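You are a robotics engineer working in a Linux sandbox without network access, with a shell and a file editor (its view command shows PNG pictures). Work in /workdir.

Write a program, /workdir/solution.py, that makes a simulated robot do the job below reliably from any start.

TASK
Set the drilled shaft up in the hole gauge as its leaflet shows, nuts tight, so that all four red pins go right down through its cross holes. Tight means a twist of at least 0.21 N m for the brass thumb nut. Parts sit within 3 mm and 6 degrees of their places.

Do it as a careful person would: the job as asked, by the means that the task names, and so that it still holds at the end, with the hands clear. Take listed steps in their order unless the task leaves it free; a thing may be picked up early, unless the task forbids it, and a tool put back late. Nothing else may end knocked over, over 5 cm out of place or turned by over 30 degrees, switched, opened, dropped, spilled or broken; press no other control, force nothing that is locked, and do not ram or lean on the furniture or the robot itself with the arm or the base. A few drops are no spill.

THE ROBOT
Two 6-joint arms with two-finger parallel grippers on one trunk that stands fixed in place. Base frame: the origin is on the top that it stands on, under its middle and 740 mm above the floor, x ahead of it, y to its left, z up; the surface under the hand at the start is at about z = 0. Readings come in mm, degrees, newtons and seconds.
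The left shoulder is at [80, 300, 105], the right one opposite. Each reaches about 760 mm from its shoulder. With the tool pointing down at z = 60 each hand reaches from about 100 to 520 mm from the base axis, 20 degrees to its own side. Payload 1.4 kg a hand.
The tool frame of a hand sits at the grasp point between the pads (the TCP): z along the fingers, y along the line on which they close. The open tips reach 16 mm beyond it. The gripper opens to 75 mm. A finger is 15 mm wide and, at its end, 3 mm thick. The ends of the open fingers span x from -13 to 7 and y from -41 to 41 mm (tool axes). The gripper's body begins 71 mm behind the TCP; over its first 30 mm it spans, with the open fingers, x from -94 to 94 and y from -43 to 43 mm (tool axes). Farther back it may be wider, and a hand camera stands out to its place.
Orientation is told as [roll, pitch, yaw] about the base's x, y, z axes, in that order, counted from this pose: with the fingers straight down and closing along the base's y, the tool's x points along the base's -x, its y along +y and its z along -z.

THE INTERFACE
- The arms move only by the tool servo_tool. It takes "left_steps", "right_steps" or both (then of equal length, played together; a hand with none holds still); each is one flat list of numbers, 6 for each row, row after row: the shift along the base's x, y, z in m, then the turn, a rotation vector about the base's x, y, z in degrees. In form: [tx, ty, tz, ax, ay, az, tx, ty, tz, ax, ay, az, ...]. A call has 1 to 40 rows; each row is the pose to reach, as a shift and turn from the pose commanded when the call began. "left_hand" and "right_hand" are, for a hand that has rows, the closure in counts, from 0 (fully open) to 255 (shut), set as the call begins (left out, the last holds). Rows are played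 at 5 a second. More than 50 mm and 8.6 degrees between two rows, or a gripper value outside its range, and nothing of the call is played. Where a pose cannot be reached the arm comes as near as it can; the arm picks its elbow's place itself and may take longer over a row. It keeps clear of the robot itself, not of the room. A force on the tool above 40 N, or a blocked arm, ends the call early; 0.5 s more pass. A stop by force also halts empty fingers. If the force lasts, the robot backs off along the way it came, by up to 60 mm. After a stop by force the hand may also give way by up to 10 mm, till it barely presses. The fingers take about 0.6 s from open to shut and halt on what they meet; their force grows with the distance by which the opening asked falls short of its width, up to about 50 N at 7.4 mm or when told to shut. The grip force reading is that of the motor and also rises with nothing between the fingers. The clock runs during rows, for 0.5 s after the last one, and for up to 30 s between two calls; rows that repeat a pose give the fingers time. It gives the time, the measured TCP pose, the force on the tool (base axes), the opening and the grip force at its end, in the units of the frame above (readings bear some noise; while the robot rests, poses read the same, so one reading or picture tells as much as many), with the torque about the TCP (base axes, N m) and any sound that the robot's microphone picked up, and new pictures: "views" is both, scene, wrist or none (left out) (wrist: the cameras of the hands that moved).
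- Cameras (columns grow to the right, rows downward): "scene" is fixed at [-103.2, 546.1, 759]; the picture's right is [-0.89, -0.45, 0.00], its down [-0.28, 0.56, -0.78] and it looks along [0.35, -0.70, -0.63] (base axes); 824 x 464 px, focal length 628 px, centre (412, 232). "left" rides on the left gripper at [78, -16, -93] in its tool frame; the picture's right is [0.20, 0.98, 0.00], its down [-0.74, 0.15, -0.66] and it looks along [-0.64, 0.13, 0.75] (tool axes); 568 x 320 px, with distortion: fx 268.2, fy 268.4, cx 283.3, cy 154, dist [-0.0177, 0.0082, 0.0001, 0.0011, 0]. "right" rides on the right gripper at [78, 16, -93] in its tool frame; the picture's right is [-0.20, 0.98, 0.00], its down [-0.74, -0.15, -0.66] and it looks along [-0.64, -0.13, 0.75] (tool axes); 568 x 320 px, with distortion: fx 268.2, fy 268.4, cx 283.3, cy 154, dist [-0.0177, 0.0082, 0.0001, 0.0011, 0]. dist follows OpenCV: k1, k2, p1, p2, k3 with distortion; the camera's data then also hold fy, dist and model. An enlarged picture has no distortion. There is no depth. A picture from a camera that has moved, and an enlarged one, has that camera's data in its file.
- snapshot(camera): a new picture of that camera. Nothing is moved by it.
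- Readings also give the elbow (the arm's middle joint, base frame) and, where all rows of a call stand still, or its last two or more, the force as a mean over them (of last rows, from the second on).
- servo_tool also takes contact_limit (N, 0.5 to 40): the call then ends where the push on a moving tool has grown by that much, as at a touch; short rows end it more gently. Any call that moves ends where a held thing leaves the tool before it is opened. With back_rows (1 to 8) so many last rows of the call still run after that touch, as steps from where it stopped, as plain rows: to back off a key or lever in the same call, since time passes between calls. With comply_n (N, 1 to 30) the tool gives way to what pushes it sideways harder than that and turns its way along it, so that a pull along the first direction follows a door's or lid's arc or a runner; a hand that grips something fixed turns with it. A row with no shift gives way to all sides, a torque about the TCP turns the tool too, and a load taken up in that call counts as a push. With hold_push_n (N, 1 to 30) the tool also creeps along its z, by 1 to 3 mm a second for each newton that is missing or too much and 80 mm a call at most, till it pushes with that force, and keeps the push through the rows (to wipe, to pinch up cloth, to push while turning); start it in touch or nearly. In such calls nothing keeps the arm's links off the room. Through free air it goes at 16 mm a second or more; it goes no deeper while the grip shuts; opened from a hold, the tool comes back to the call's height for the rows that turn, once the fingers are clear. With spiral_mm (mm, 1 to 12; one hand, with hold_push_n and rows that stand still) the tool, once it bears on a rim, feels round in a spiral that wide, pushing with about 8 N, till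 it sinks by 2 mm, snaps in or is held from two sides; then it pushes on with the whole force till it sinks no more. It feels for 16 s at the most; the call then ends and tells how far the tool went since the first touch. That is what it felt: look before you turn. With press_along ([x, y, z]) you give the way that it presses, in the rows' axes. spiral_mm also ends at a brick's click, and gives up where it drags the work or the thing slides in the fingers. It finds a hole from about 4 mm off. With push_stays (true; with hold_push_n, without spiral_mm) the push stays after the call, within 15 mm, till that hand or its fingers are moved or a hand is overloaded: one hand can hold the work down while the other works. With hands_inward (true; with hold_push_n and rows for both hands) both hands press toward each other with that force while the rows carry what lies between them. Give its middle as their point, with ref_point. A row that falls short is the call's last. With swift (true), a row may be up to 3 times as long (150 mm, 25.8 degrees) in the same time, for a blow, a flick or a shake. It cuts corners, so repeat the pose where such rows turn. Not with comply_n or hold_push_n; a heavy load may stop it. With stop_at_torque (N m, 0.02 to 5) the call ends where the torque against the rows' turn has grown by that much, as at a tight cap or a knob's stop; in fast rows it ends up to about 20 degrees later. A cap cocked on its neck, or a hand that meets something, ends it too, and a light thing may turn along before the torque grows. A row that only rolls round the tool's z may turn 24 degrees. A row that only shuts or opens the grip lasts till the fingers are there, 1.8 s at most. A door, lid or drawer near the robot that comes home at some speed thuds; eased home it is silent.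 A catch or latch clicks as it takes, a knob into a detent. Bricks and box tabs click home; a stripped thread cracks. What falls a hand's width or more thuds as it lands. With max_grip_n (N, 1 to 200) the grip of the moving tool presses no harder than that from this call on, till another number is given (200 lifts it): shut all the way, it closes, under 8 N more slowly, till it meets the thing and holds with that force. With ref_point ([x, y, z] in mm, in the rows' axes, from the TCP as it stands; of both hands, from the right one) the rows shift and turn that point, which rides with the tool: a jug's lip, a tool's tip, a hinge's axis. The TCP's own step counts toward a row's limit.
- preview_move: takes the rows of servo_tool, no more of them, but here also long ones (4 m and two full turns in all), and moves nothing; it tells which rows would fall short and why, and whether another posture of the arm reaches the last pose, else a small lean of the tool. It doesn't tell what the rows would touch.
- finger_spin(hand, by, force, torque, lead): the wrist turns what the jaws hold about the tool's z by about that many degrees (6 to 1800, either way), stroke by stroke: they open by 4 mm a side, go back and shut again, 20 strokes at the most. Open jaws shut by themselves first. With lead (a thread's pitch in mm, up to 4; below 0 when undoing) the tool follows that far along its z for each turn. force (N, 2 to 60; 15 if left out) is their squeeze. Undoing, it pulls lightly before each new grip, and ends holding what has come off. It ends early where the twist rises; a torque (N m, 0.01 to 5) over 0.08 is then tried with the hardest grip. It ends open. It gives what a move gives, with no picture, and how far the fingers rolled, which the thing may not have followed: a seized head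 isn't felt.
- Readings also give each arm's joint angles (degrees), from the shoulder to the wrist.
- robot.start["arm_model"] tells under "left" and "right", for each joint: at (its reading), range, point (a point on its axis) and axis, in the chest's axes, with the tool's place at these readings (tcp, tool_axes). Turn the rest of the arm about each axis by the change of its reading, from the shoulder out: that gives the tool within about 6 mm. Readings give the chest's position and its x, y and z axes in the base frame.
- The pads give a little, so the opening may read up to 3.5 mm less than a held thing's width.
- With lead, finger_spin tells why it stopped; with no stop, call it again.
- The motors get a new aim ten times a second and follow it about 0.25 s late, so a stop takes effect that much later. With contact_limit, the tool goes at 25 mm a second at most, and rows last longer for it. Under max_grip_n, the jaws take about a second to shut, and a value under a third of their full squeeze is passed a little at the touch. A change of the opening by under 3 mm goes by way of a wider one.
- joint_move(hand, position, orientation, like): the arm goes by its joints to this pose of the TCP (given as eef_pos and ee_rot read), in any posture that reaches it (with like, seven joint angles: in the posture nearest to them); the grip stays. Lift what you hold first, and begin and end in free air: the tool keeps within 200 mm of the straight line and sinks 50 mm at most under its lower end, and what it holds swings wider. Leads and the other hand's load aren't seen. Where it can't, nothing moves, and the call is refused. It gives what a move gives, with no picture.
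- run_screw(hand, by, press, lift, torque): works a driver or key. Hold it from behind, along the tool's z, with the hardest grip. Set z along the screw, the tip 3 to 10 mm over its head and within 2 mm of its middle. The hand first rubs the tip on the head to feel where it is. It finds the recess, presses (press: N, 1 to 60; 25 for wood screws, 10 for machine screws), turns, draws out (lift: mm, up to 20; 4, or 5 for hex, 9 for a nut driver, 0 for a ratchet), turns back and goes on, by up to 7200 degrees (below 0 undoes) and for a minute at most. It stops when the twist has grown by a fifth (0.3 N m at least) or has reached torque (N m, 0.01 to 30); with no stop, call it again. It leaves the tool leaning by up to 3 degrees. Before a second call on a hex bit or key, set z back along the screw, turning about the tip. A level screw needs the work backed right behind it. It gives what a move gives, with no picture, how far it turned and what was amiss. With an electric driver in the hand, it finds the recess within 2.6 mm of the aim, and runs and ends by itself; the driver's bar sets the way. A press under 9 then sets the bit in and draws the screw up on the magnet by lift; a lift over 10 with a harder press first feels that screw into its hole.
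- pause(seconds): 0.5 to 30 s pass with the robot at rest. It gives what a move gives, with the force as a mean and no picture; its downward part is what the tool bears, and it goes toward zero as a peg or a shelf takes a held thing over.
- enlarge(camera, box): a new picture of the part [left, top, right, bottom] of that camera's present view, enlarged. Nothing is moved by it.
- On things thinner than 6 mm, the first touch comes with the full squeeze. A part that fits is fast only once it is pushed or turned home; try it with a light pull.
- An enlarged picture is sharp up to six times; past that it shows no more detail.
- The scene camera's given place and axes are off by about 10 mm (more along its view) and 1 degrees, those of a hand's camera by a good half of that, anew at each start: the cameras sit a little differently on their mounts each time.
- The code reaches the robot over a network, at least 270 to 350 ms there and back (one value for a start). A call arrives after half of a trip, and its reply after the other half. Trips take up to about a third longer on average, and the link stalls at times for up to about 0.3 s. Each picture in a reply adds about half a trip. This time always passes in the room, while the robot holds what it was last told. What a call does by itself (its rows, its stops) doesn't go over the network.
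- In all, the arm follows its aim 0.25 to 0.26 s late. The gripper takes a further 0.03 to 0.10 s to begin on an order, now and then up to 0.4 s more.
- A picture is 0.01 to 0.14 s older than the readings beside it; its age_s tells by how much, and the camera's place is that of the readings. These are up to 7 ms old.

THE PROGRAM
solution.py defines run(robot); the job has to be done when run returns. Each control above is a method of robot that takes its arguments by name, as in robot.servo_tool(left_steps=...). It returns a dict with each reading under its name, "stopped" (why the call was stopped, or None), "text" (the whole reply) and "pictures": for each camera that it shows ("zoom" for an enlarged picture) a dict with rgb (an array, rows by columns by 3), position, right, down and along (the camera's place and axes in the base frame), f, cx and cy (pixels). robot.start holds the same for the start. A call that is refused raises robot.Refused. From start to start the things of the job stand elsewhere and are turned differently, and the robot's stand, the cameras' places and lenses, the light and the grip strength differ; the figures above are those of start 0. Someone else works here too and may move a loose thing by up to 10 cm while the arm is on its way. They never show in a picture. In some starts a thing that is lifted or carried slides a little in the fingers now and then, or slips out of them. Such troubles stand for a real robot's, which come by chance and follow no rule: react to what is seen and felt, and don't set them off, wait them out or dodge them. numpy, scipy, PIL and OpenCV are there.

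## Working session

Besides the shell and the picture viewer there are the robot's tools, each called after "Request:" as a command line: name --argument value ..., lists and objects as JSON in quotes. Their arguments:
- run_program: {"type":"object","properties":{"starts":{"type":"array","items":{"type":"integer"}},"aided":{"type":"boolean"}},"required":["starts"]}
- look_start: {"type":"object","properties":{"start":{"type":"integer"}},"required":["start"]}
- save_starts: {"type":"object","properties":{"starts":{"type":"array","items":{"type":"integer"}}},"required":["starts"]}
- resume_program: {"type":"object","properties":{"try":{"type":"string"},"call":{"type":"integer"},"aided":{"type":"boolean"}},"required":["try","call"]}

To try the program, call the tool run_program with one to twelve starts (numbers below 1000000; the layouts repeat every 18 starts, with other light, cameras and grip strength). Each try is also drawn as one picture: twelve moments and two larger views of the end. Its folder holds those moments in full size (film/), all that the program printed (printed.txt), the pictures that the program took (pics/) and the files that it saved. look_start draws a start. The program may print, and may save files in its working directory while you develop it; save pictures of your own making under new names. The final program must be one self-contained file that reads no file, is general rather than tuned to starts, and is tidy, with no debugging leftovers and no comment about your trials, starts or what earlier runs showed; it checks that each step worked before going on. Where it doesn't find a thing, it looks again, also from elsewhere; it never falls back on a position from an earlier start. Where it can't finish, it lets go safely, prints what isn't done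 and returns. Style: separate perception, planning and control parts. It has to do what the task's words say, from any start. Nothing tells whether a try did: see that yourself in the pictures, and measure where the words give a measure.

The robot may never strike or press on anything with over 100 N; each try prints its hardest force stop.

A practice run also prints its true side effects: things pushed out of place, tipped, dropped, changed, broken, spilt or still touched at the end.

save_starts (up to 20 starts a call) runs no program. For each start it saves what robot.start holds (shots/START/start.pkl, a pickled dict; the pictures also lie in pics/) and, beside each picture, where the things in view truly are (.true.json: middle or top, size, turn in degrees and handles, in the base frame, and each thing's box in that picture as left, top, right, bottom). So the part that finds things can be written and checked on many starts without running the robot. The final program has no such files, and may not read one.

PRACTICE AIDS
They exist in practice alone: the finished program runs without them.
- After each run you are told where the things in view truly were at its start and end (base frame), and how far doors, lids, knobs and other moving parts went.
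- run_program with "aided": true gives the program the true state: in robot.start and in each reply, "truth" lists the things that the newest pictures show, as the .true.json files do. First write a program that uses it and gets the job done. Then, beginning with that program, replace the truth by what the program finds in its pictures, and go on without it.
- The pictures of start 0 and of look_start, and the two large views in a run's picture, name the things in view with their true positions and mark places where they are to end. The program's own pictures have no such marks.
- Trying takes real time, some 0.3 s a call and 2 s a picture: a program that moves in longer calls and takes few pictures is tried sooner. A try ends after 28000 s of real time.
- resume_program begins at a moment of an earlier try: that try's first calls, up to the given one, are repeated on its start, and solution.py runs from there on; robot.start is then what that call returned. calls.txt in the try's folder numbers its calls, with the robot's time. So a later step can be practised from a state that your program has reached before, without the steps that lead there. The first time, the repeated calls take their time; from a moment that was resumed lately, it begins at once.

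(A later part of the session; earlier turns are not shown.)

```bash
cd /workdir/dev; cat src/00_head.py src/10_geometry.py src/20_shape.py
```

```text
"""Sets the drilled shaft up in the hole gauge, in the order of its leaflet.

Lengths are in mm and angles in degrees, unless a name says otherwise. A pose is a 4 x 4 matrix.
"""
import itertools

import cv2
import numpy as np
from scipy.optimize import least_squares
from scipy.spatial import ConvexHull
from scipy.spatial.transform import Rotation

cv2.setNumThreads(1)


# ======================================================================================
# Geometry and kinematics
# ======================================================================================

X, Y, Z = np.eye(3)
DOWN = np.diag([-1.0, 1.0, -1.0])       # tool axes with the fingers straight down
JOINT_LOW = np.array([-148.0, -88.0, 2.0, -88.0, 2.0, -118.0])
JOINT_HIGH = np.array([173.0, 118.0, 175.0, 88.0, 178.0, 118.0])
SIDE = {"right": 1, "left": -1}


def rot_x(angle):
    c, s = np.cos(np.radians(angle)), np.sin(np.radians(angle))
    return np.array([[1, 0, 0], [0, c, -s], [0, s, c]])


def rot_y(angle):
    c, s = np.cos(np.radians(angle)), np.sin(np.radians(angle))
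    return np.array([[c, 0, s], [0, 1, 0], [-s, 0, c]])


def rot_z(angle):
    c, s = np.cos(np.radians(angle)), np.sin(np.radians(angle))
    return np.array([[c, -s, 0], [s, c, 0], [0, 0, 1]])


def turn(vector):
    """The rotation matrix of a rotation vector."""
    return cv2.Rodrigues(np.radians(np.asarray(vector, float)))[0]


def turn_vector(rotation):
    return Rotation.from_matrix(rotation).as_rotvec(degrees=True)


def unit(vector):
    vector = np.asarray(vector, float)
    return vector / np.maximum(np.linalg.norm(vector, axis=-1, keepdims=True), 1e-12)


def norm(vector):
    return float(np.linalg.norm(vector))


def angle_between(a, b):
    return float(np.degrees(np.arccos(np.clip(unit(a) @ unit(b), -1, 1))))


def swing(a, b):
    """The smallest rotation that takes direction a to direction b."""
    axis = np.cross(a, b)
    if norm(axis) < 1e-9:
        axis = np.cross(a, X if abs(unit(a)[0]) < 0.9 else Y)
    return turn(unit(axis) * angle_between(a, b))


def heading(vector):
    return float(np.degrees(np.arctan2(vector[1], vector[0])))


def pose(position=(0, 0, 0), rotation=None):
    result = np.eye(4)
    result[:3, 3] = position
    if rotation is not None:
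        result[:3, :3] = rotation
    return result


def inverse(frame):
    return pose(-frame[:3, :3].T @ frame[:3, 3], frame[:3, :3].T)


def carry(frame, points):
    """Points given in a frame, as seen from that frame's parent."""
    return np.asarray(points, float) @ frame[:3, :3].T + frame[:3, 3]


def shifted(frame, shift):
    return pose(shift) @ frame


def small_move(move):
    """The pose of six numbers: a shift, then a rotation vector."""
    return pose(move[:3], turn(move[3:]))


def as_move(frame):
    return np.r_[frame[:3, 3], turn_vector(frame[:3, :3])]


def blend(a, b, share):
    change = turn_vector(b[:3, :3] @ a[:3, :3].T)
    return pose(a[:3, 3] + share * (b[:3, 3] - a[:3, 3]), turn(share * change) @ a[:3, :3])


def spread(shift, angle, frame=None):
    """Covariance of a small move with these deviations along and about the axes of frame."""
    result = np.diag(np.r_[np.broadcast_to(shift, 3), np.broadcast_to(angle, 3)] ** 2.0)
    return result if frame is None else carry_spread(frame, result)


def carry_spread(frame, covariance):
    """A covariance of small moves of frame, told in the axes of that frame's parent."""
    rotation, (x, y, z) = frame[:3, :3], np.radians(frame[:3, 3])
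    adjoint = np.zeros((6, 6))
    adjoint[:3, :3] = adjoint[3:, 3:] = rotation
    adjoint[:3, 3:] = np.array([[0, -z, y], [z, 0, -x], [-y, x, 0]]) @ rotation
    return adjoint @ covariance @ adjoint.T


def arm_frames(side, joints):
    """Poses of the shoulder, the elbow, the wrist's two joints and the tool."""
    sign = SIDE[side]
    rotation = rot_z(sign * joints[0])
    position = np.array([60.0, -300.0 * sign, 105.0]) + 20 * rotation[:, 0]
    frames = []
    for step, link in ((rot_y(joints[1]), (0, 0, 264)), (rot_y(joints[2] - 90), (245, 0, 60)),
                       (rot_y(joints[3] - 90), (0, 0, -74)),
                       (rot_x(sign * (90 - joints[4])) @ rot_z(-sign * joints[5]), (-44, 0, -166.3))):
        rotation = rotation @ step
        frames.append(pose(position, rotation))
        position = position + rotation @ link
    return frames + [pose(position, rotation @ DOWN)]


def tool_pose(side, joints):
    return arm_frames(side, joints)[-1]


def solve_joints(side, tool):
    """The six joint angles for a tool pose, elbow up; None where the arm is too short."""
    sign = SIDE[side]
    wrist = carry(tool, (-44, 0, -166.3)) - (60, -300 * sign, 105)
    base = heading(wrist)
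    m = rot_z(-base) @ tool[:3, :3] @ DOWN
    pitch, lean, roll = np.degrees([np.arctan2(m[0, 2], m[2, 2]), -np.arcsin(np.clip(m[1, 2], -1, 1)),
                                    np.arctan2(m[1, 0], m[1, 1])])
    ahead, _, up = rot_z(-base) @ wrist - 20 * X + rot_y(pitch) @ (74 * Z)
    upper, fore = 264.0, np.hypot(245, 60)
    cosine = (ahead ** 2 + up ** 2 - upper ** 2 - fore ** 2) / (2 * upper * fore)
    if abs(cosine) > 1:
        return None
    bend = np.arccos(cosine)
    shoulder = np.degrees(np.arctan2(ahead, up) - np.arctan2(fore * np.sin(bend), upper + fore * cosine))
    elbow = np.degrees(bend + np.arctan2(60, 245))
    return np.array([sign * base, shoulder, elbow, pitch - shoulder - elbow + 180, 90 - sign * lean, -sign * roll])



def joint_margin(joints):
    return float(min((joints - JOINT_LOW).min(), (JOINT_HIGH - joints).min()))

# ======================================================================================
# Perception: shapes, pictures and the fitting of shapes to edges
# ======================================================================================

class Shape:
    """The edges that a rigid thing shows, and the convex solids with which it hides others."""

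    def __init__(self, tint=None, pitch=2.0):
        self.tint, self.pitch = tint, pitch
        self.creases = np.empty((0, 14))    # point, tangent, two face normals, weight, tinted
        self.cones, self.solids, self.corners = [], [], []

    def _add(self, points, tangents, normal_a, normal_b, weight, tinted):
        columns = [np.broadcast_to(c, points.shape) for c in (points, tangents, normal_a, normal_b)]
        flags = np.broadcast_to([weight, tinted], (len(points), 2))
        self.creases = np.vstack([self.creases, np.hstack(columns + [flags])])

    def _shares(self, length, least=2):
        count = max(least, int(length / self.pitch + 0.37))
        return (np.arange(count)[:, None] + 0.5) / count

    def edge(self, a, b, normal_a, normal_b, weight=1.0):
        a, b = np.asarray(a, float), np.asarray(b, float)
        trim = min(0.8 / norm(b - a), 0.2)
        shares = trim + (1 - 2 * trim) * self._shares(norm(b - a))
        self._add(a + shares * (b - a), unit(b - a), unit(normal_a), unit(normal_b), weight, True)

    def ring(self, frame, radius, height, normal_a, normal_b, weight=1.0, tinted=False):
        """A circle about frame's z; its faces' normals are given as (radial, axial)."""
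        angles = 2 * np.pi * self._shares(2 * np.pi * radius, 12)
        radial = np.cos(angles) * frame[:3, 0] + np.sin(angles) * frame[:3, 1]
        axis = frame[:3, 2]
        normals = [unit(n[0] * radial + n[1] * axis) for n in (normal_a, normal_b)]
        self._add(frame[:3, 3] + radius * radial + height * axis, np.cross(axis, radial), *normals, weight, tinted)

    def solid(self, corners):
        corners = np.asarray(corners, float)
        planes = ConvexHull(corners).equations
        self.solids.append(planes[np.unique(planes.round(4), axis=0, return_index=True)[1]])
        self.corners.append(corners)

    def prism(self, frame, outline, low, high, weight=1.0):
        """Edges of an anticlockwise outline drawn out along frame's z."""
        outline = np.asarray(outline, float)
        axis = frame[:3, 2]
        bottom, top = (carry(frame, np.c_[outline, np.full(len(outline), h)]) for h in (low, high))
        normals = unit(np.cross(np.roll(bottom, -1, axis=0) - bottom, axis))
        for i in range(len(outline)):
            self.edge(bottom[i - 1], bottom[i], normals[i - 1], -axis, weight)
            self.edge(top[i - 1], top[i], normals[i - 1], axis, weight)
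            self.edge(bottom[i], top[i], normals[i - 1], normals[i], weight)

    def block(self, low, high, foot=1.0):
        """A box; foot weighs its lower edges, which shadows blur where it stands on something."""
        first = len(self.creases)
        self.prism(pose(), [(low[0], low[1]), (high[0], low[1]), (high[0], high[1]), (low[0], high[1])],
                   low[2], high[2])
        added = self.creases[first:]
        added[added[:, 2] < low[2] + 0.01, 12] *= foot
        self.solid(list(itertools.product(*zip(low, high))))

    def lathe(self, frame, profile, weight=1.0, tinted=False):
        """A body of revolution; the profile runs upward as (radius, height) from axis to axis."""
        profile = np.asarray(profile, float)
        steps = np.diff(profile, axis=0)
        normals = unit(np.c_[steps[:, 1], -steps[:, 0]])
        for i, (radius, height) in enumerate(profile[1:-1]):
            hollow = steps[i, 0] * steps[i + 1, 1] < steps[i, 1] * steps[i + 1, 0]
            self.ring(frame, radius, height, normals[i], normals[i + 1], weight * (0.3 if hollow else 1),
                      tinted and not hollow)
        angles = np.radians(np.arange(0, 360, 30.0))
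        for (r0, z0), (r1, z1) in zip(profile[:-1], profile[1:]):
            if z1 - z0 > 1.6:
                self.cones.append((frame, r0, z0, r1, z1, weight, tinted))
                self.solid(carry(frame, [(r * np.cos(a), r * np.sin(a), z)
                                         for r, z in ((max(r0, 0.1), z0), (max(r1, 0.1), z1)) for a in angles]))

    def edges_from(self, eye):
        """Rows of point, tangent, outward direction, weight and whether it outlines the tint."""
        c = self.creases
        view = unit(eye - c[:, :3])
        facing = np.c_[np.sum(view * c[:, 6:9], 1), np.sum(view * c[:, 9:12], 1)]
        outline = facing.min(1) < 0.02
        rows = [np.c_[c[:, :6], c[:, 6:9] + c[:, 9:12], c[:, 12] * np.where(outline, 1, 0.5),
                      c[:, 13] * outline][facing.max(1) > 0.02]]
        for frame, r0, z0, r1, z1, weight, tinted in self.cones:
            ex, ey, ez = carry(inverse(frame), eye)
            cosine = (r0 + (r1 - r0) / (z1 - z0) * (ez - z0)) / max(np.hypot(ex, ey), 1e-6)
            if abs(cosine) >= 1:
                continue
            shares = 0.05 + 0.9 * self._shares(z1 - z0)
            for angle in np.arctan2(ey, ex) + np.array([-1, 1]) * np.arccos(cosine):
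                radial = np.cos(angle) * frame[:3, 0] + np.sin(angle) * frame[:3, 1]
                a, b = (frame[:3, 3] + r * radial + z * frame[:3, 2] for r, z in ((r0, z0), (r1, z1)))
                rest = np.r_[unit(b - a), radial, weight, tinted]
                rows.append(np.c_[a + shares * (b - a), np.tile(rest, (len(shares), 1))])
        return np.vstack(rows)

    def hides(self, eye, points, margin):
        """Which points (in the shape's own frame) lie behind it, grown by margin, as seen from eye."""
        hidden = np.zeros(len(points), bool)
        rays = points - eye
        for planes in self.solids:
            rate = rays @ planes[:, :3].T
            rate[np.abs(rate) < 1e-9] = 1e-9
            share = (margin - planes[:, 3] - planes[:, :3] @ eye) / rate
            enter = np.where(rate < 0, share, 0).max(1)
            hidden |= enter < np.where(rate > 0, share, 1).min(1)
        return hidden


class Picture:
    """A picture with its lens; points are given in the camera's axes (right, down, along)."""

    def __init__(self, data):
        self.rgb = np.asarray(data["rgb"], np.float32)[..., :3]
        self.size = np.array(self.rgb.shape[1::-1])
        self.focal = np.array([data["f"], data.get("fy", data["f"])], float)
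        self.centre = np.array([data["cx"], data["cy"]], float) - 0.5
        self.dist = np.asarray(data.get("dist", np.zeros(5)), float)
        axes = np.array([data["right"], data["down"], data["along"]], float).T
        self.told = pose(data["position"], Rotation.from_matrix(axes).as_matrix())

    def _distort(self, flat):
        k1, k2, p1, p2, k3 = self.dist
        x, y = flat[..., 0], flat[..., 1]
        r2 = np.minimum(x * x + y * y, 3.0)
        scale = 1 + r2 * (k1 + r2 * (k2 + r2 * k3))
        return np.stack([x * scale + 2 * p1 * x * y + p2 * (r2 + 2 * x * x),
                         y * scale + p1 * (r2 + 2 * y * y) + 2 * p2 * x * y], -1)

    def project(self, points):
        points = np.asarray(points, float)
        flat = np.clip(points[..., :2] / np.maximum(points[..., 2:], 1e-3), -9, 9)
        return self._distort(flat) * self.focal + self.centre

    def rays(self, pixels):
        flat = bent = (np.asarray(pixels, float) - self.centre) / self.focal
        for _ in range(3):
            flat = flat + bent - self._distort(flat)
        return np.concatenate([flat, np.ones_like(flat[..., :1])], -1)

    def contains(self, pixels, border=0):
        return np.all((pixels >= border) & (pixels <= self.size - 1 - border), axis=-1)

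    def sample(self, pixels):
        pixels = np.asarray(pixels, np.float32)
        return cv2.remap(self.rgb, pixels[..., 0], pixels[..., 1], cv2.INTER_LINEAR, borderMode=cv2.BORDER_REPLICATE)


class Fit:
    """A shape's pose before a camera, its covariance (own axes) and how well the edges agree."""

    def __init__(self, place, covariance, score=0.0, support=0.0, seen=0.0):
        self.pose, self.covariance = place, covariance
        self.score, self.support, self.seen = score, support, seen

    def doubt(self, point=(0, 0, 0)):
        """Largest deviation of the place of a point of the shape."""
        moved = carry_spread(pose(-np.asarray(point, float)), self.covariance)
        return float(np.sqrt(np.linalg.eigvalsh(moved[:3, :3])[-1]))


class EdgeMatches:
    """For the visible edge points of a shape, the strongest picture edges across each of them."""

    CANDIDATES = 3

    def __init__(self, shape, place, pictures, covers, reach):
        eye = inverse(place)[:3, 3]
        edges = shape.edges_from(eye)
        points = carry(place, edges[:, :3])
        free = ~shape.hides(eye, edges[:, :3], -0.3) & (points[:, 2] > 15)
        total = max(edges[free, 9].sum(), 1e-6)
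        for cover, cover_place, margin in covers:
            back = inverse(cover_place)
            free[free] = ~cover.hides(back[:3, 3], carry(back, points[free]), margin)
        parts = []
        for picture in sorted(pictures, key=lambda p: -p.focal[0]):
            inside = free & picture.contains(picture.project(points), 3)
            if inside.any():
                parts.append(self._search(shape, place, picture, edges[inside], reach) + (np.flatnonzero(inside),))
                free &= ~inside
        self.count = sum(len(part[0]) for part in parts)
        if self.count:
            (self.points, self.planes, self.offsets, self.strengths, self.weights, self.scales,
             self.spans, self.indices) = (np.concatenate(column) for column in zip(*parts))
            self.seen = self.weights.sum() / total

    def _search(self, shape, place, picture, edges, reach):
        points = carry(place, edges[:, :3])
        pixels = picture.project(points)
        along = unit(picture.project(carry(place, edges[:, :3] + 0.1 * edges[:, 3:6])) - pixels)
        across = along[:, ::-1] * (-1, 1)
        outward = picture.project(carry(place, edges[:, :3] + 0.1 * edges[:, 6:9])) - pixels
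        across *= np.where(np.sum(across * outward, 1) < 0, -1, 1)[:, None]
        scales = picture.focal[0] / points[:, 2]
        span = float(np.clip(reach * np.median(scales), 2.0, 120.0))
        step = max(0.5, span / 30)
        offsets = step * np.arange(-int(span / step) - 5, int(span / step) + 6)
        lines = pixels[:, None] + offsets[:, None] * across[:, None]
        colours = sum(picture.sample(lines + side * along[:, None]) for side in (-1.2, 0, 1.2)) / 3
        change = np.zeros(colours.shape[:2], np.float32)
        change[:, 2:-2] = np.linalg.norm(colours[:, 4:] + colours[:, 3:-1] - colours[:, 1:-3] - colours[:, :-4], axis=2)
        strength = change / (change + 30 + 0.15 * colours.mean(2))
        strength *= change > 9
        if shape.tint is not None:
            tint = shape.tint(colours)
            drop = np.zeros_like(change)
            drop[:, 5:-5] = (tint[:, :-10] + tint[:, 2:-8] - tint[:, 8:-2] - tint[:, 10:]) / 2
            outlined = edges[:, 10:] > 0
            strength *= np.where(outlined, np.clip(0.1 + 1.5 * drop, 0.03, 1), 1)
        middle = change[:, 5:-5]
        before, after = change[:, 4:-6], change[:, 6:-4]
        peaks = np.where((middle >= before) & (middle > after) & picture.contains(lines[:, 5:-5], 1),
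                         strength[:, 5:-5], 0)
        best = np.argsort(-peaks, axis=1)[:, :self.CANDIDATES]
        fraction = 0.5 * (before - after) / np.minimum(before - 2 * middle + after, -1e-6)
        found = offsets[5:-5][best] + step * np.clip(np.take_along_axis(fraction, best, 1), -1, 1)
        # Each search line is turned into a plane through the eye, so that residuals need no lens.
        planes = unit(np.cross(points, edges[:, 3:6] @ place[:3, :3].T))
        per_pixel = np.sum(planes * (picture.rays(pixels + across) - picture.rays(pixels)), 1)
        planes /= np.where(np.abs(per_pixel) < 1e-9, 1e-9, per_pixel)[:, None]
        return (edges[:, :3], planes, found, np.take_along_axis(peaks, best, 1), edges[:, 9], scales,
                np.full(len(edges), span))

    def linearise(self, place):
        """Offsets of the shape's edges along the search lines, and their change with a small move."""
        points = carry(place, self.points)
        now = np.sum(self.planes * points, 1) / points[:, 2]
        slope = ((self.planes - now[:, None] * Z) / points[:, 2:]) @ place[:3, :3]
        return now, np.c_[slope, np.radians(np.cross(self.points, slope))]

    def weigh(self, now, width):
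        """Residuals to the likeliest candidates, and the belief in each of them."""
        misses = self.offsets - now[:, None]
        likely = self.strengths / (1 + (misses / width[:, None]) ** 2) ** 2
        best = likely.argmax(1)[:, None]
        return np.take_along_axis(misses, best, 1)[:, 0], likely.max(1)


def fit_shape(shape, guess, covariance, pictures, covers=(), reaches=(4, 2, 1, 0.5), begin=None):
    """Moves a shape from its guessed pose before the camera onto the edges in the pictures.

    covers lists (shape, pose, margin) of what may hide it; reaches are the search distances by round.
    """
    place = guess if begin is None else begin
    prior = np.linalg.inv(covariance)
    for reach in reaches:
        matches = EdgeMatches(shape, place, pictures, covers, reach)
        if matches.count < 6:
            return Fit(guess, covariance)
        for share in (0.8, 0.55, 0.35, 0.25):
            now, slopes = matches.linearise(place)
            width = np.maximum(share * matches.spans, 0.7)
            misses, belief = matches.weigh(now, width)
            weights = matches.weights * belief / (width ** 2 + (0.15 * matches.scales) ** 2)
            information = slopes.T @ (slopes * weights[:, None]) + prior
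            pull = slopes.T @ (weights * misses) - prior @ as_move(inverse(guess) @ place)
            place = place @ small_move(np.linalg.solve(information, pull))
    belief = matches.weigh(matches.linearise(place)[0], np.maximum(1.2, 0.4 * matches.scales))[1]
    support = float(matches.weights @ np.minimum(belief / 0.4, 1))
    return Fit(place, np.linalg.inv(information), support / matches.weights.sum(), support, matches.seen)
```

```bash
cd /workdir/dev; cat src/25_hand.py src/50_routes.py src/60_control.py
```

```text
# ======================================================================================
# Perception: the robot's own hands and arms
# ======================================================================================

OPEN = 75.0
MOUNTS = {"right": small_move([77.9, 15.75, -93.5, -29.44, -36.2, 96.93]),
          "left": small_move([77.7, -16.25, -94.7, -34.25, -27.9, 74.75])}
# Sections of a finger: place along the tool's z, far end along its x, thickness.
FINGER = np.array([(14.0, -8.0, 3.0), (-13.4, -32.0, 7.7), (-50.8, -72.0, 23.3), (-64.0, -85.0, 23.3)])
FINGER_FRONT = 6.3


def finger_shape(opening):
    """The edges of the fingers that the hand's camera sees, and the solids that block its view."""
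    shape = Shape(pitch=1.5)
    for sign in (1, -1):
        def corner(x, y, z):
            return np.array([x, sign * (y + opening / 2), z])
        tip, tip_out, heel = corner(6.2, -0.5, 13.4), corner(6.2, 3.0, 13.4), corner(-8.1, -0.3, 10.9)
        kink, shoulder, root = corner(6.3, 7.7, -13.4), corner(6.3, 23.3, -50.8), corner(6.3, 23.3, -63.0)
        inward, outward = -sign * Y, sign * Y + 0.3 * Z
        shape.edge(tip_out, kink, X, outward)
        shape.edge(kink + 0.05 * (shoulder - kink), shoulder + 0.05 * (kink - shoulder), X, outward)
        shape.edge(shoulder - 2 * Z, root + 2 * Z, X, sign * Y)
        shape.edge(tip, tip_out, X, Z, 2)
        shape.edge(tip - 6 * Z + 0.35 * sign * Y, corner(6.5, 3.1, -50.6), X, inward, 0.4)
        shape.edge(tip, heel, inward, Z)
        shape.edge(heel, corner(-46.5, 1.9, -32.3), inward, 0.7 * Z - X)
        if sign > 0:
            shape.edge(root - 2 * Y, root - 16 * Y, X, -Z)
    return shape


def finger_cover(opening):
    cover = Shape()
    for sign in (1, -1):
        for sections in zip(FINGER, FINGER[1:]):
            cover.solid([(x, sign * (opening / 2 + y), z) for z, back, thickness in sections
                         for x in (back, FINGER_FRONT) for y in ((14 - z) / 30 - 0.4, thickness)])
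    cover.solid(list(itertools.product((-94, 9), (-48, 48), (-100, -62))))
    return cover


def hand_spheres(opening):
    """Spheres (middle, radius) that wrap the hand, in the tool's frame."""
    rows = []
    for z in (16, 12, 7, 1, -6, -13, -21, -30, -40, -51, -62):
        back, thickness = (np.interp(-z, -FINGER[:, 0], FINGER[:, k]) for k in (1, 2))
        if z == 16:
            back = 0
        places = np.linspace(back, FINGER_FRONT, 2 + int((FINGER_FRONT - back) / (6 + (16 - z) / 8)))
        for x, y, sign in itertools.product(places, (0, thickness), (1, -1)):
            rows.append((x, sign * (opening / 2 + y), z, 0.05 * (16 - z)))
    rows += [(x, y, -86, 22) for x in (-76, -44, -12) for y in (-28, 0, 28)]
    rows += [(-44, 0, -115, 42), (15, 0, -108, 16), (45, 0, -102, 16), (80, -12, -96, 24), (80, 12, -96, 24)]
    return np.array(rows, float)


class ArmModel:
    """Where a hand and its camera truly are, and the motor angles that take them to a place."""

    # Joint offsets, sag of four joints per N m, move of the arm's foot, move of the camera.
    USUAL = np.r_[0, 0, -1, 0, 0, 0, 0.04, 0.25, 0.1, 0.3, np.zeros(12)]
    SPREAD = np.r_[[2] * 6, 0.04, 0.15, 0.15, 0.3, 10, 10, 6, 1, 1, 1, [0.6] * 3, [0.2] * 3]

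    def __init__(self, side):
        self.side = side
        self.foot = np.array([60.0, -300.0 * SIDE[side], 0.0])
        self.seen_mount = MOUNTS[side]
        self._set(self.USUAL)

    def _set(self, errors):
        self.offsets, self.sag = errors[:6], errors[6:10]
        self.stand = pose(self.foot) @ small_move(errors[10:16]) @ pose(-self.foot)
        self.stand_back = inverse(self.stand)
        self.mount = self.seen_mount @ small_move(errors[16:])

    def _bend(self, joints):
        _, shoulder, elbow, wrist, lean, _ = np.radians(joints)
        pitch = shoulder + elbow + wrist
        at_wrist = 1.7 * np.sin(pitch)
        at_elbow = at_wrist + 5.3 * np.sin(shoulder + elbow - 0.24)
        loads = (at_elbow + 8.8 * np.sin(shoulder), at_elbow, at_wrist, -0.6 * np.cos(lean) * np.cos(pitch))
        bend = self.offsets.copy()
        bend[1:5] += self.sag * loads
        return bend

    def tool(self, joints):
        return self.stand @ tool_pose(self.side, joints + self._bend(joints))

    def camera(self, joints):
        return self.tool(joints) @ self.mount

    def joints(self, tool, margin=-np.inf):
        """Motor angles for a tool pose; None unless all are at least margin inside their ranges."""
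        true = solve_joints(self.side, self.stand_back @ tool)
        if true is None:
            return None
        joints = true - self._bend(true - self._bend(true - self.offsets))
        return joints if joint_margin(joints) >= margin else None

    def spheres(self, joints, carried):
        """Spheres that wrap the wrist, and those that it carries (given in the tool's frame)."""
        _, _, wrist, roll, tool = (self.stand @ f for f in arm_frames(self.side, joints + self._bend(joints)))
        return np.vstack([np.c_[carry(tool, carried[:, :3]), carried[:, 3]],
                          np.r_[wrist[:3, 3], 45], np.r_[roll[:3, 3], 48]])

    def find_mount(self, picture):
        """Places the camera on the hand by the open fingers in its picture; gives the fit's score."""
        shape, usual = finger_shape(OPEN), MOUNTS[self.side]
        doubt = spread((3.5, 4.0, 6.5), 0.5, usual)
        fits = [fit_shape(shape, inverse(usual), doubt, [picture], (), (6, 3, 1.5), inverse(usual @ pose(shift)))
                for shift in itertools.product((-5, 5), (-8, 0, 8), (-6, 6))]
        best = fit_shape(shape, inverse(usual), doubt, [picture], (), (2, 1, 0.6),
                         max(fits, key=lambda fit: fit.support).pose)
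        self.mount = self.seen_mount = inverse(best.pose)
        return best.score

    def calibrate(self, landmark, sightings):
        """Fits the arm's errors to sightings (motor angles, pose before the camera) of a landmark."""
        def misses(scaled):
            self._set(self.USUAL + scaled * self.SPREAD)
            moves = [as_move(inverse(self.camera(joints) @ seen) @ landmark) for joints, seen in sightings]
            return np.r_[(np.array(moves) / (0.7, 0.7, 0.7, 0.25, 0.25, 0.25)).ravel(), scaled]

        solution = least_squares(misses, np.zeros(len(self.USUAL)), loss="soft_l1", f_scale=2, ftol=1e-4)
        return float(np.sqrt(np.mean(misses(solution.x)[:6 * len(sightings)] ** 2)))


# ======================================================================================
# Planning: free space, routes and viewpoints
# ======================================================================================

MARGIN = 3.0        # kept from the ends of the joints' ranges
FREE_SPOTS = [(0, -0.22, 1), (0.5, -0.25, 1), (-0.5, -0.25, 1)]     # lines of sight past the fingers


class Obstacles:
    """The table and boxes with rounded upright edges, each given as (pose, half sizes, radius)."""

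    def __init__(self, boxes):
        backs = np.array([inverse(box[0]) for box in boxes])
        self.turns, self.shifts = backs[:, :3, :3].transpose(0, 2, 1), backs[:, None, :3, 3]
        self.radii = np.array([[box[2]] for box in boxes], float)
        self.cores = np.array([[box[1]] for box in boxes], float) - self.radii[..., None] * (1, 1, 0)

    def _distances(self, points, chosen=slice(None)):
        gaps = np.abs(points @ self.turns[chosen] + self.shifts[chosen]) - self.cores[chosen]
        x, y, z = gaps[..., 0], gaps[..., 1], gaps[..., 2]
        flat = np.hypot(np.maximum(x, 0), np.maximum(y, 0)) + np.minimum(np.maximum(x, y), 0) - self.radii[chosen]
        return np.hypot(np.maximum(flat, 0), np.maximum(z, 0)) + np.minimum(np.maximum(flat, z), 0)

    def clearance(self, spheres, table=0.0):
        """The least gap to the spheres, with the table taken as lying at that height."""
        least = (spheres[:, 2] - spheres[:, 3]).min() - table
        middle = spheres[:, :3].mean(0)
        size = (np.linalg.norm(spheres[:, :3] - middle, axis=1) + spheres[:, 3]).max()
        near = self._distances(middle[None])[:, 0] - size < min(least, 40)
        if near.any():
            least = min(least, (self._distances(spheres[:, :3], near) - spheres[:, 3]).min())
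        return float(min(least, 40))


def upright_box(low, high, radius=0.0, frame=np.eye(4)):
    low, high = np.array(low, float), np.array(high, float)
    return frame @ pose((low + high) / 2), (high - low) / 2, radius


def upright_cylinder(x, y, radius, low, high):
    return upright_box((x - radius, y - radius, low), (x + radius, y + radius, high), radius)


ROBOT_BOXES = [upright_cylinder(60, y, 50, 0, 200) for y in (-300, 300)] + [upright_cylinder(0, 0, 58, 0, 160),
                                                                            upright_cylinder(-30, 0, 45, 160, 400)]


def leaning(model, tool):
    """Motor angles for a tool pose, leant outward about the TCP as far as the arm's reach asks."""
    axis = unit(np.cross(tool[:3, 3] - model.foot, Z))
    for lean in range(0, 60, 3):
        joints = model.joints(pose(tool[:3, 3], turn(lean * axis) @ tool[:3, :3]), MARGIN - 1)
        if joints is not None:
            return joints
    return None


def straight(model, start, goal, step=10.0):
    """Motor angles along the straight way between two tool poses; None if it leaves the reach."""
    count = 1 + int(norm(goal[:3, 3] - start[:3, 3]) / step)
    postures = [leaning(model, blend(start, goal, (i + 1) / count)) for i in range(count)]
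    return None if any(joints is None for joints in postures) else postures


def route(model, start, goal, obstacles, carried):
    """Legs of motor angles that go up, across and down, as low as leaves room; None if none does."""
    ends = [model.tool(joints) for joints in (start, goal)]
    rooms = [obstacles.clearance(model.spheres(joints, carried)) for joints in (start, goal)]

    def spare_room(joints):
        place = model.tool(joints)[:3, 3]
        wanted = min(25, *(room + 0.25 * norm(place - end[:3, 3]) for room, end in zip(rooms, ends)))
        return obstacles.clearance(model.spheres(joints, carried)) - wanted + 2

    best, most = None, -15
    for height in (0, 70, 100, 130, 160, 200, 250, 300):
        climbs = [straight(model, end, shifted(end, (height - end[2, 3]) * Z), 20) if height > end[2, 3] + 5 else []
                  for end in ends]
        if None in climbs:
            continue
        up, down = [start] + climbs[0], climbs[1][::-1] + [goal]
        across = list(np.linspace(up[-1], down[0], 2 + int(np.abs((up[-1] - down[0]) * (3, 3, 3, 2, 2, 1)).max() / 9)))
        spare = min(map(spare_room, up[1:] + across + down[:-1]))
        if spare > most:
            best, most = [leg for leg in (up, across, down) if len(leg) > 1], spare
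        if spare >= 0:
            break
    return best


def viewpoints(model, target, distance, spot=FREE_SPOTS[0]):
    """Motor angles, with the line of sight, that bring a point to a spot of the picture."""
    azimuth = rot_z(heading(target - model.foot))
    for pitch, lean, yaw in itertools.product(range(-60, 31, 15), range(-45, 46, 15), range(-120, 121, 30)):
        rotation = azimuth @ rot_y(pitch) @ rot_x(lean) @ rot_z(yaw) @ DOWN
        sight = rotation @ model.mount[:3, :3] @ unit(spot)
        if sight[2] < -0.55:
            joints = model.joints(pose(target - distance * sight - rotation @ model.mount[:3, 3], rotation), MARGIN + 2)
            if joints is not None:
                yield joints, sight


def best_viewpoint(model, target, distance, obstacles, start, shunned=()):
    """A steep view of a point that is soon reached, along another line than the shunned ones."""
    def cost(candidate):
        joints, sight = candidate
        return (angle_between(sight, -Z) + 0.08 * np.abs(joints - start).sum()
                + 2 * sum(max(0, 35 - angle_between(sight, other)) for other in shunned))

    hand = hand_spheres(OPEN)
    for further, spot in itertools.product((0, -40, 40, -80, 100), FREE_SPOTS):
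        for joints, sight in sorted(viewpoints(model, np.asarray(target, float), distance + further, spot), key=cost):
            if obstacles.clearance(model.spheres(joints, hand)) > 20:
                return joints, sight
    return None, None


def varied_viewpoints(model, target, obstacles, start, count):
    """Postures as unlike each other as may be that all show a point, in a short order."""
    hand = hand_spheres(OPEN)
    free = np.array([joints for distance in (210, 290) for joints, _ in viewpoints(model, target, distance)
                     if abs(joints[4] - 90) < 40 and obstacles.clearance(model.spheres(joints, hand)) > 20])
    if len(free) < count:
        return list(free)
    scaled = free * (2, 1, 1, 1, 1.3, 0.6)
    picked = [int(np.abs(free - start).sum(1).argmin())]
    while len(picked) < count:
        picked.append(int(np.linalg.norm(scaled[:, None] - scaled[picked], axis=2).min(1).argmax()))
    tour = [start]
    while picked:
        picked.sort(key=lambda i: -np.abs(free[i] - tour[-1]).max())
        tour.append(free[picked.pop()])
    return tour[1:]


# ======================================================================================
# Control
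# ======================================================================================

# The angle by which friction lets each joint rest off its command; the signs keep the TCP quiet.
SLACK = np.array([0.35, 0.7, -0.8, 0.5, 0.55, 0.4])


class Trouble(Exception):
    """A step did not go as planned."""


class View:
    """What a hand's camera shows from one posture: its whole picture and enlarged parts."""

    def __init__(self, arm):
        self.pictures = [Picture(arm.reply["pictures"][arm.side])]
        self.joints, self.opening, self.model = arm.joints, arm.opening, arm.model
        self.fingers = finger_cover(arm.opening)

    @property
    def camera(self):
        return self.model.camera(self.joints)

    @property
    def hand_cover(self):
        return self.fingers, inverse(self.model.mount), 1.0


class Arm:
    """Moves one arm by motor angles, and shakes its joints free of friction where it must be exact."""

    def __init__(self, robot, side):
        self.robot, self.side, self.model = robot, side, ArmModel(side)
        self._take(robot.start)
        self.command = self.read

    def _take(self, reply):
        self.reply = reply
        angles = Rotation.from_euler("xyz", reply[self.side + "_ee_rot"], degrees=True)
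        self.read = pose(reply[self.side + "_eef_pos"], angles.as_matrix() @ DOWN)
        self.joints = solve_joints(self.side, self.read)
        self.opening = reply[self.side + "_gripper_width"]

    @property
    def tool(self):
        return self.model.tool(self.joints)

    @property
    def aim(self):
        return solve_joints(self.side, self.command)

    def play(self, postures, opening=None, look=False, **options):
        """Plays one row for each posture; gives whether that ran to its end."""
        if opening is not None:
            options[self.side + "_hand"] = int(np.clip(round((75.2 - opening) / 0.2955), 0, 255))
        for first in range(0, len(postures), 40):
            tools = [tool_pose(self.side, joints) for joints in postures[first:first + 40]]
            rows = [np.r_[(tool[:3, 3] - self.command[:3, 3]) / 1000, turn_vector(tool[:3, :3] @ self.command[:3, :3].T)]
                    for tool in tools]
            if look and first + 40 >= len(postures):
                options["views"] = "wrist"
            self._take(self.robot.servo_tool(**{self.side + "_steps": np.ravel(rows).tolist()}, **options))
            self.command = self.read if self.reply["stopped"] else tools[-1]
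            if self.reply["stopped"]:
                return False
        return True

    def timed(self, leg, pace):
        """Postures along a leg, at most pace mm apart, that begin and end gently."""
        dense = np.vstack([np.linspace(a, b, 4)[:-1] for a, b in zip(leg, leg[1:])] + [leg[-1]])
        tools = [tool_pose(self.side, joints) for joints in dense]
        moves = [as_move(inverse(a) @ b) for a, b in zip(tools, tools[1:])]
        effort = np.r_[0, np.cumsum([max(norm(m[:3]) / pace, norm(m[3:]) / 7.5) + 1e-6 for m in moves])]
        count = int(1.3 * effort[-1]) + 1
        shares = np.arange(1, count + 1) / count
        eased = effort[-1] * (shares - 0.3 * np.sin(2 * np.pi * shares) / (2 * np.pi))
        return list(np.column_stack([np.interp(eased, effort, column) for column in dense.T]))

    def follow(self, legs, pace=40, **options):
        legs = [[self.aim] + list(legs[0])] + list(legs[1:])
        postures = [joints for leg in legs for joints in self.timed(leg, pace)]
        if not self.play(postures + postures[-1:] * (2 if options.get("look") else 0), **options):
            raise Trouble("the %s arm was stopped: %s" % (self.side, self.reply["stopped"]))

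    def shake(self, postures, strengths, **options):
        rows = [joints + (-1) ** i * strength * SLACK for i, (joints, strength) in enumerate(zip(postures, strengths))]
        return self.play(rows + [postures[-1]], **options)

    def zoom(self, view, points, most=5.0):
        """Adds an enlarged picture around points (before the camera) to a view."""
        whole = view.pictures[0]
        pixels = np.clip(whole.project(points), 0, whole.size)
        share = np.clip(((pixels.max(0) - pixels.min(0) + 14) / whole.size).max(), 1 / most, 0.9)
        size = (share * whole.size).astype(int)
        corner = np.clip((pixels.max(0) + pixels.min(0) - size) / 2, 1, whole.size - size - 1).astype(int)
        reply = self.robot.enlarge(camera=self.side, box=np.r_[corner, corner + size].tolist())
        view.pictures.append(Picture(reply["pictures"]["zoom"]))
```

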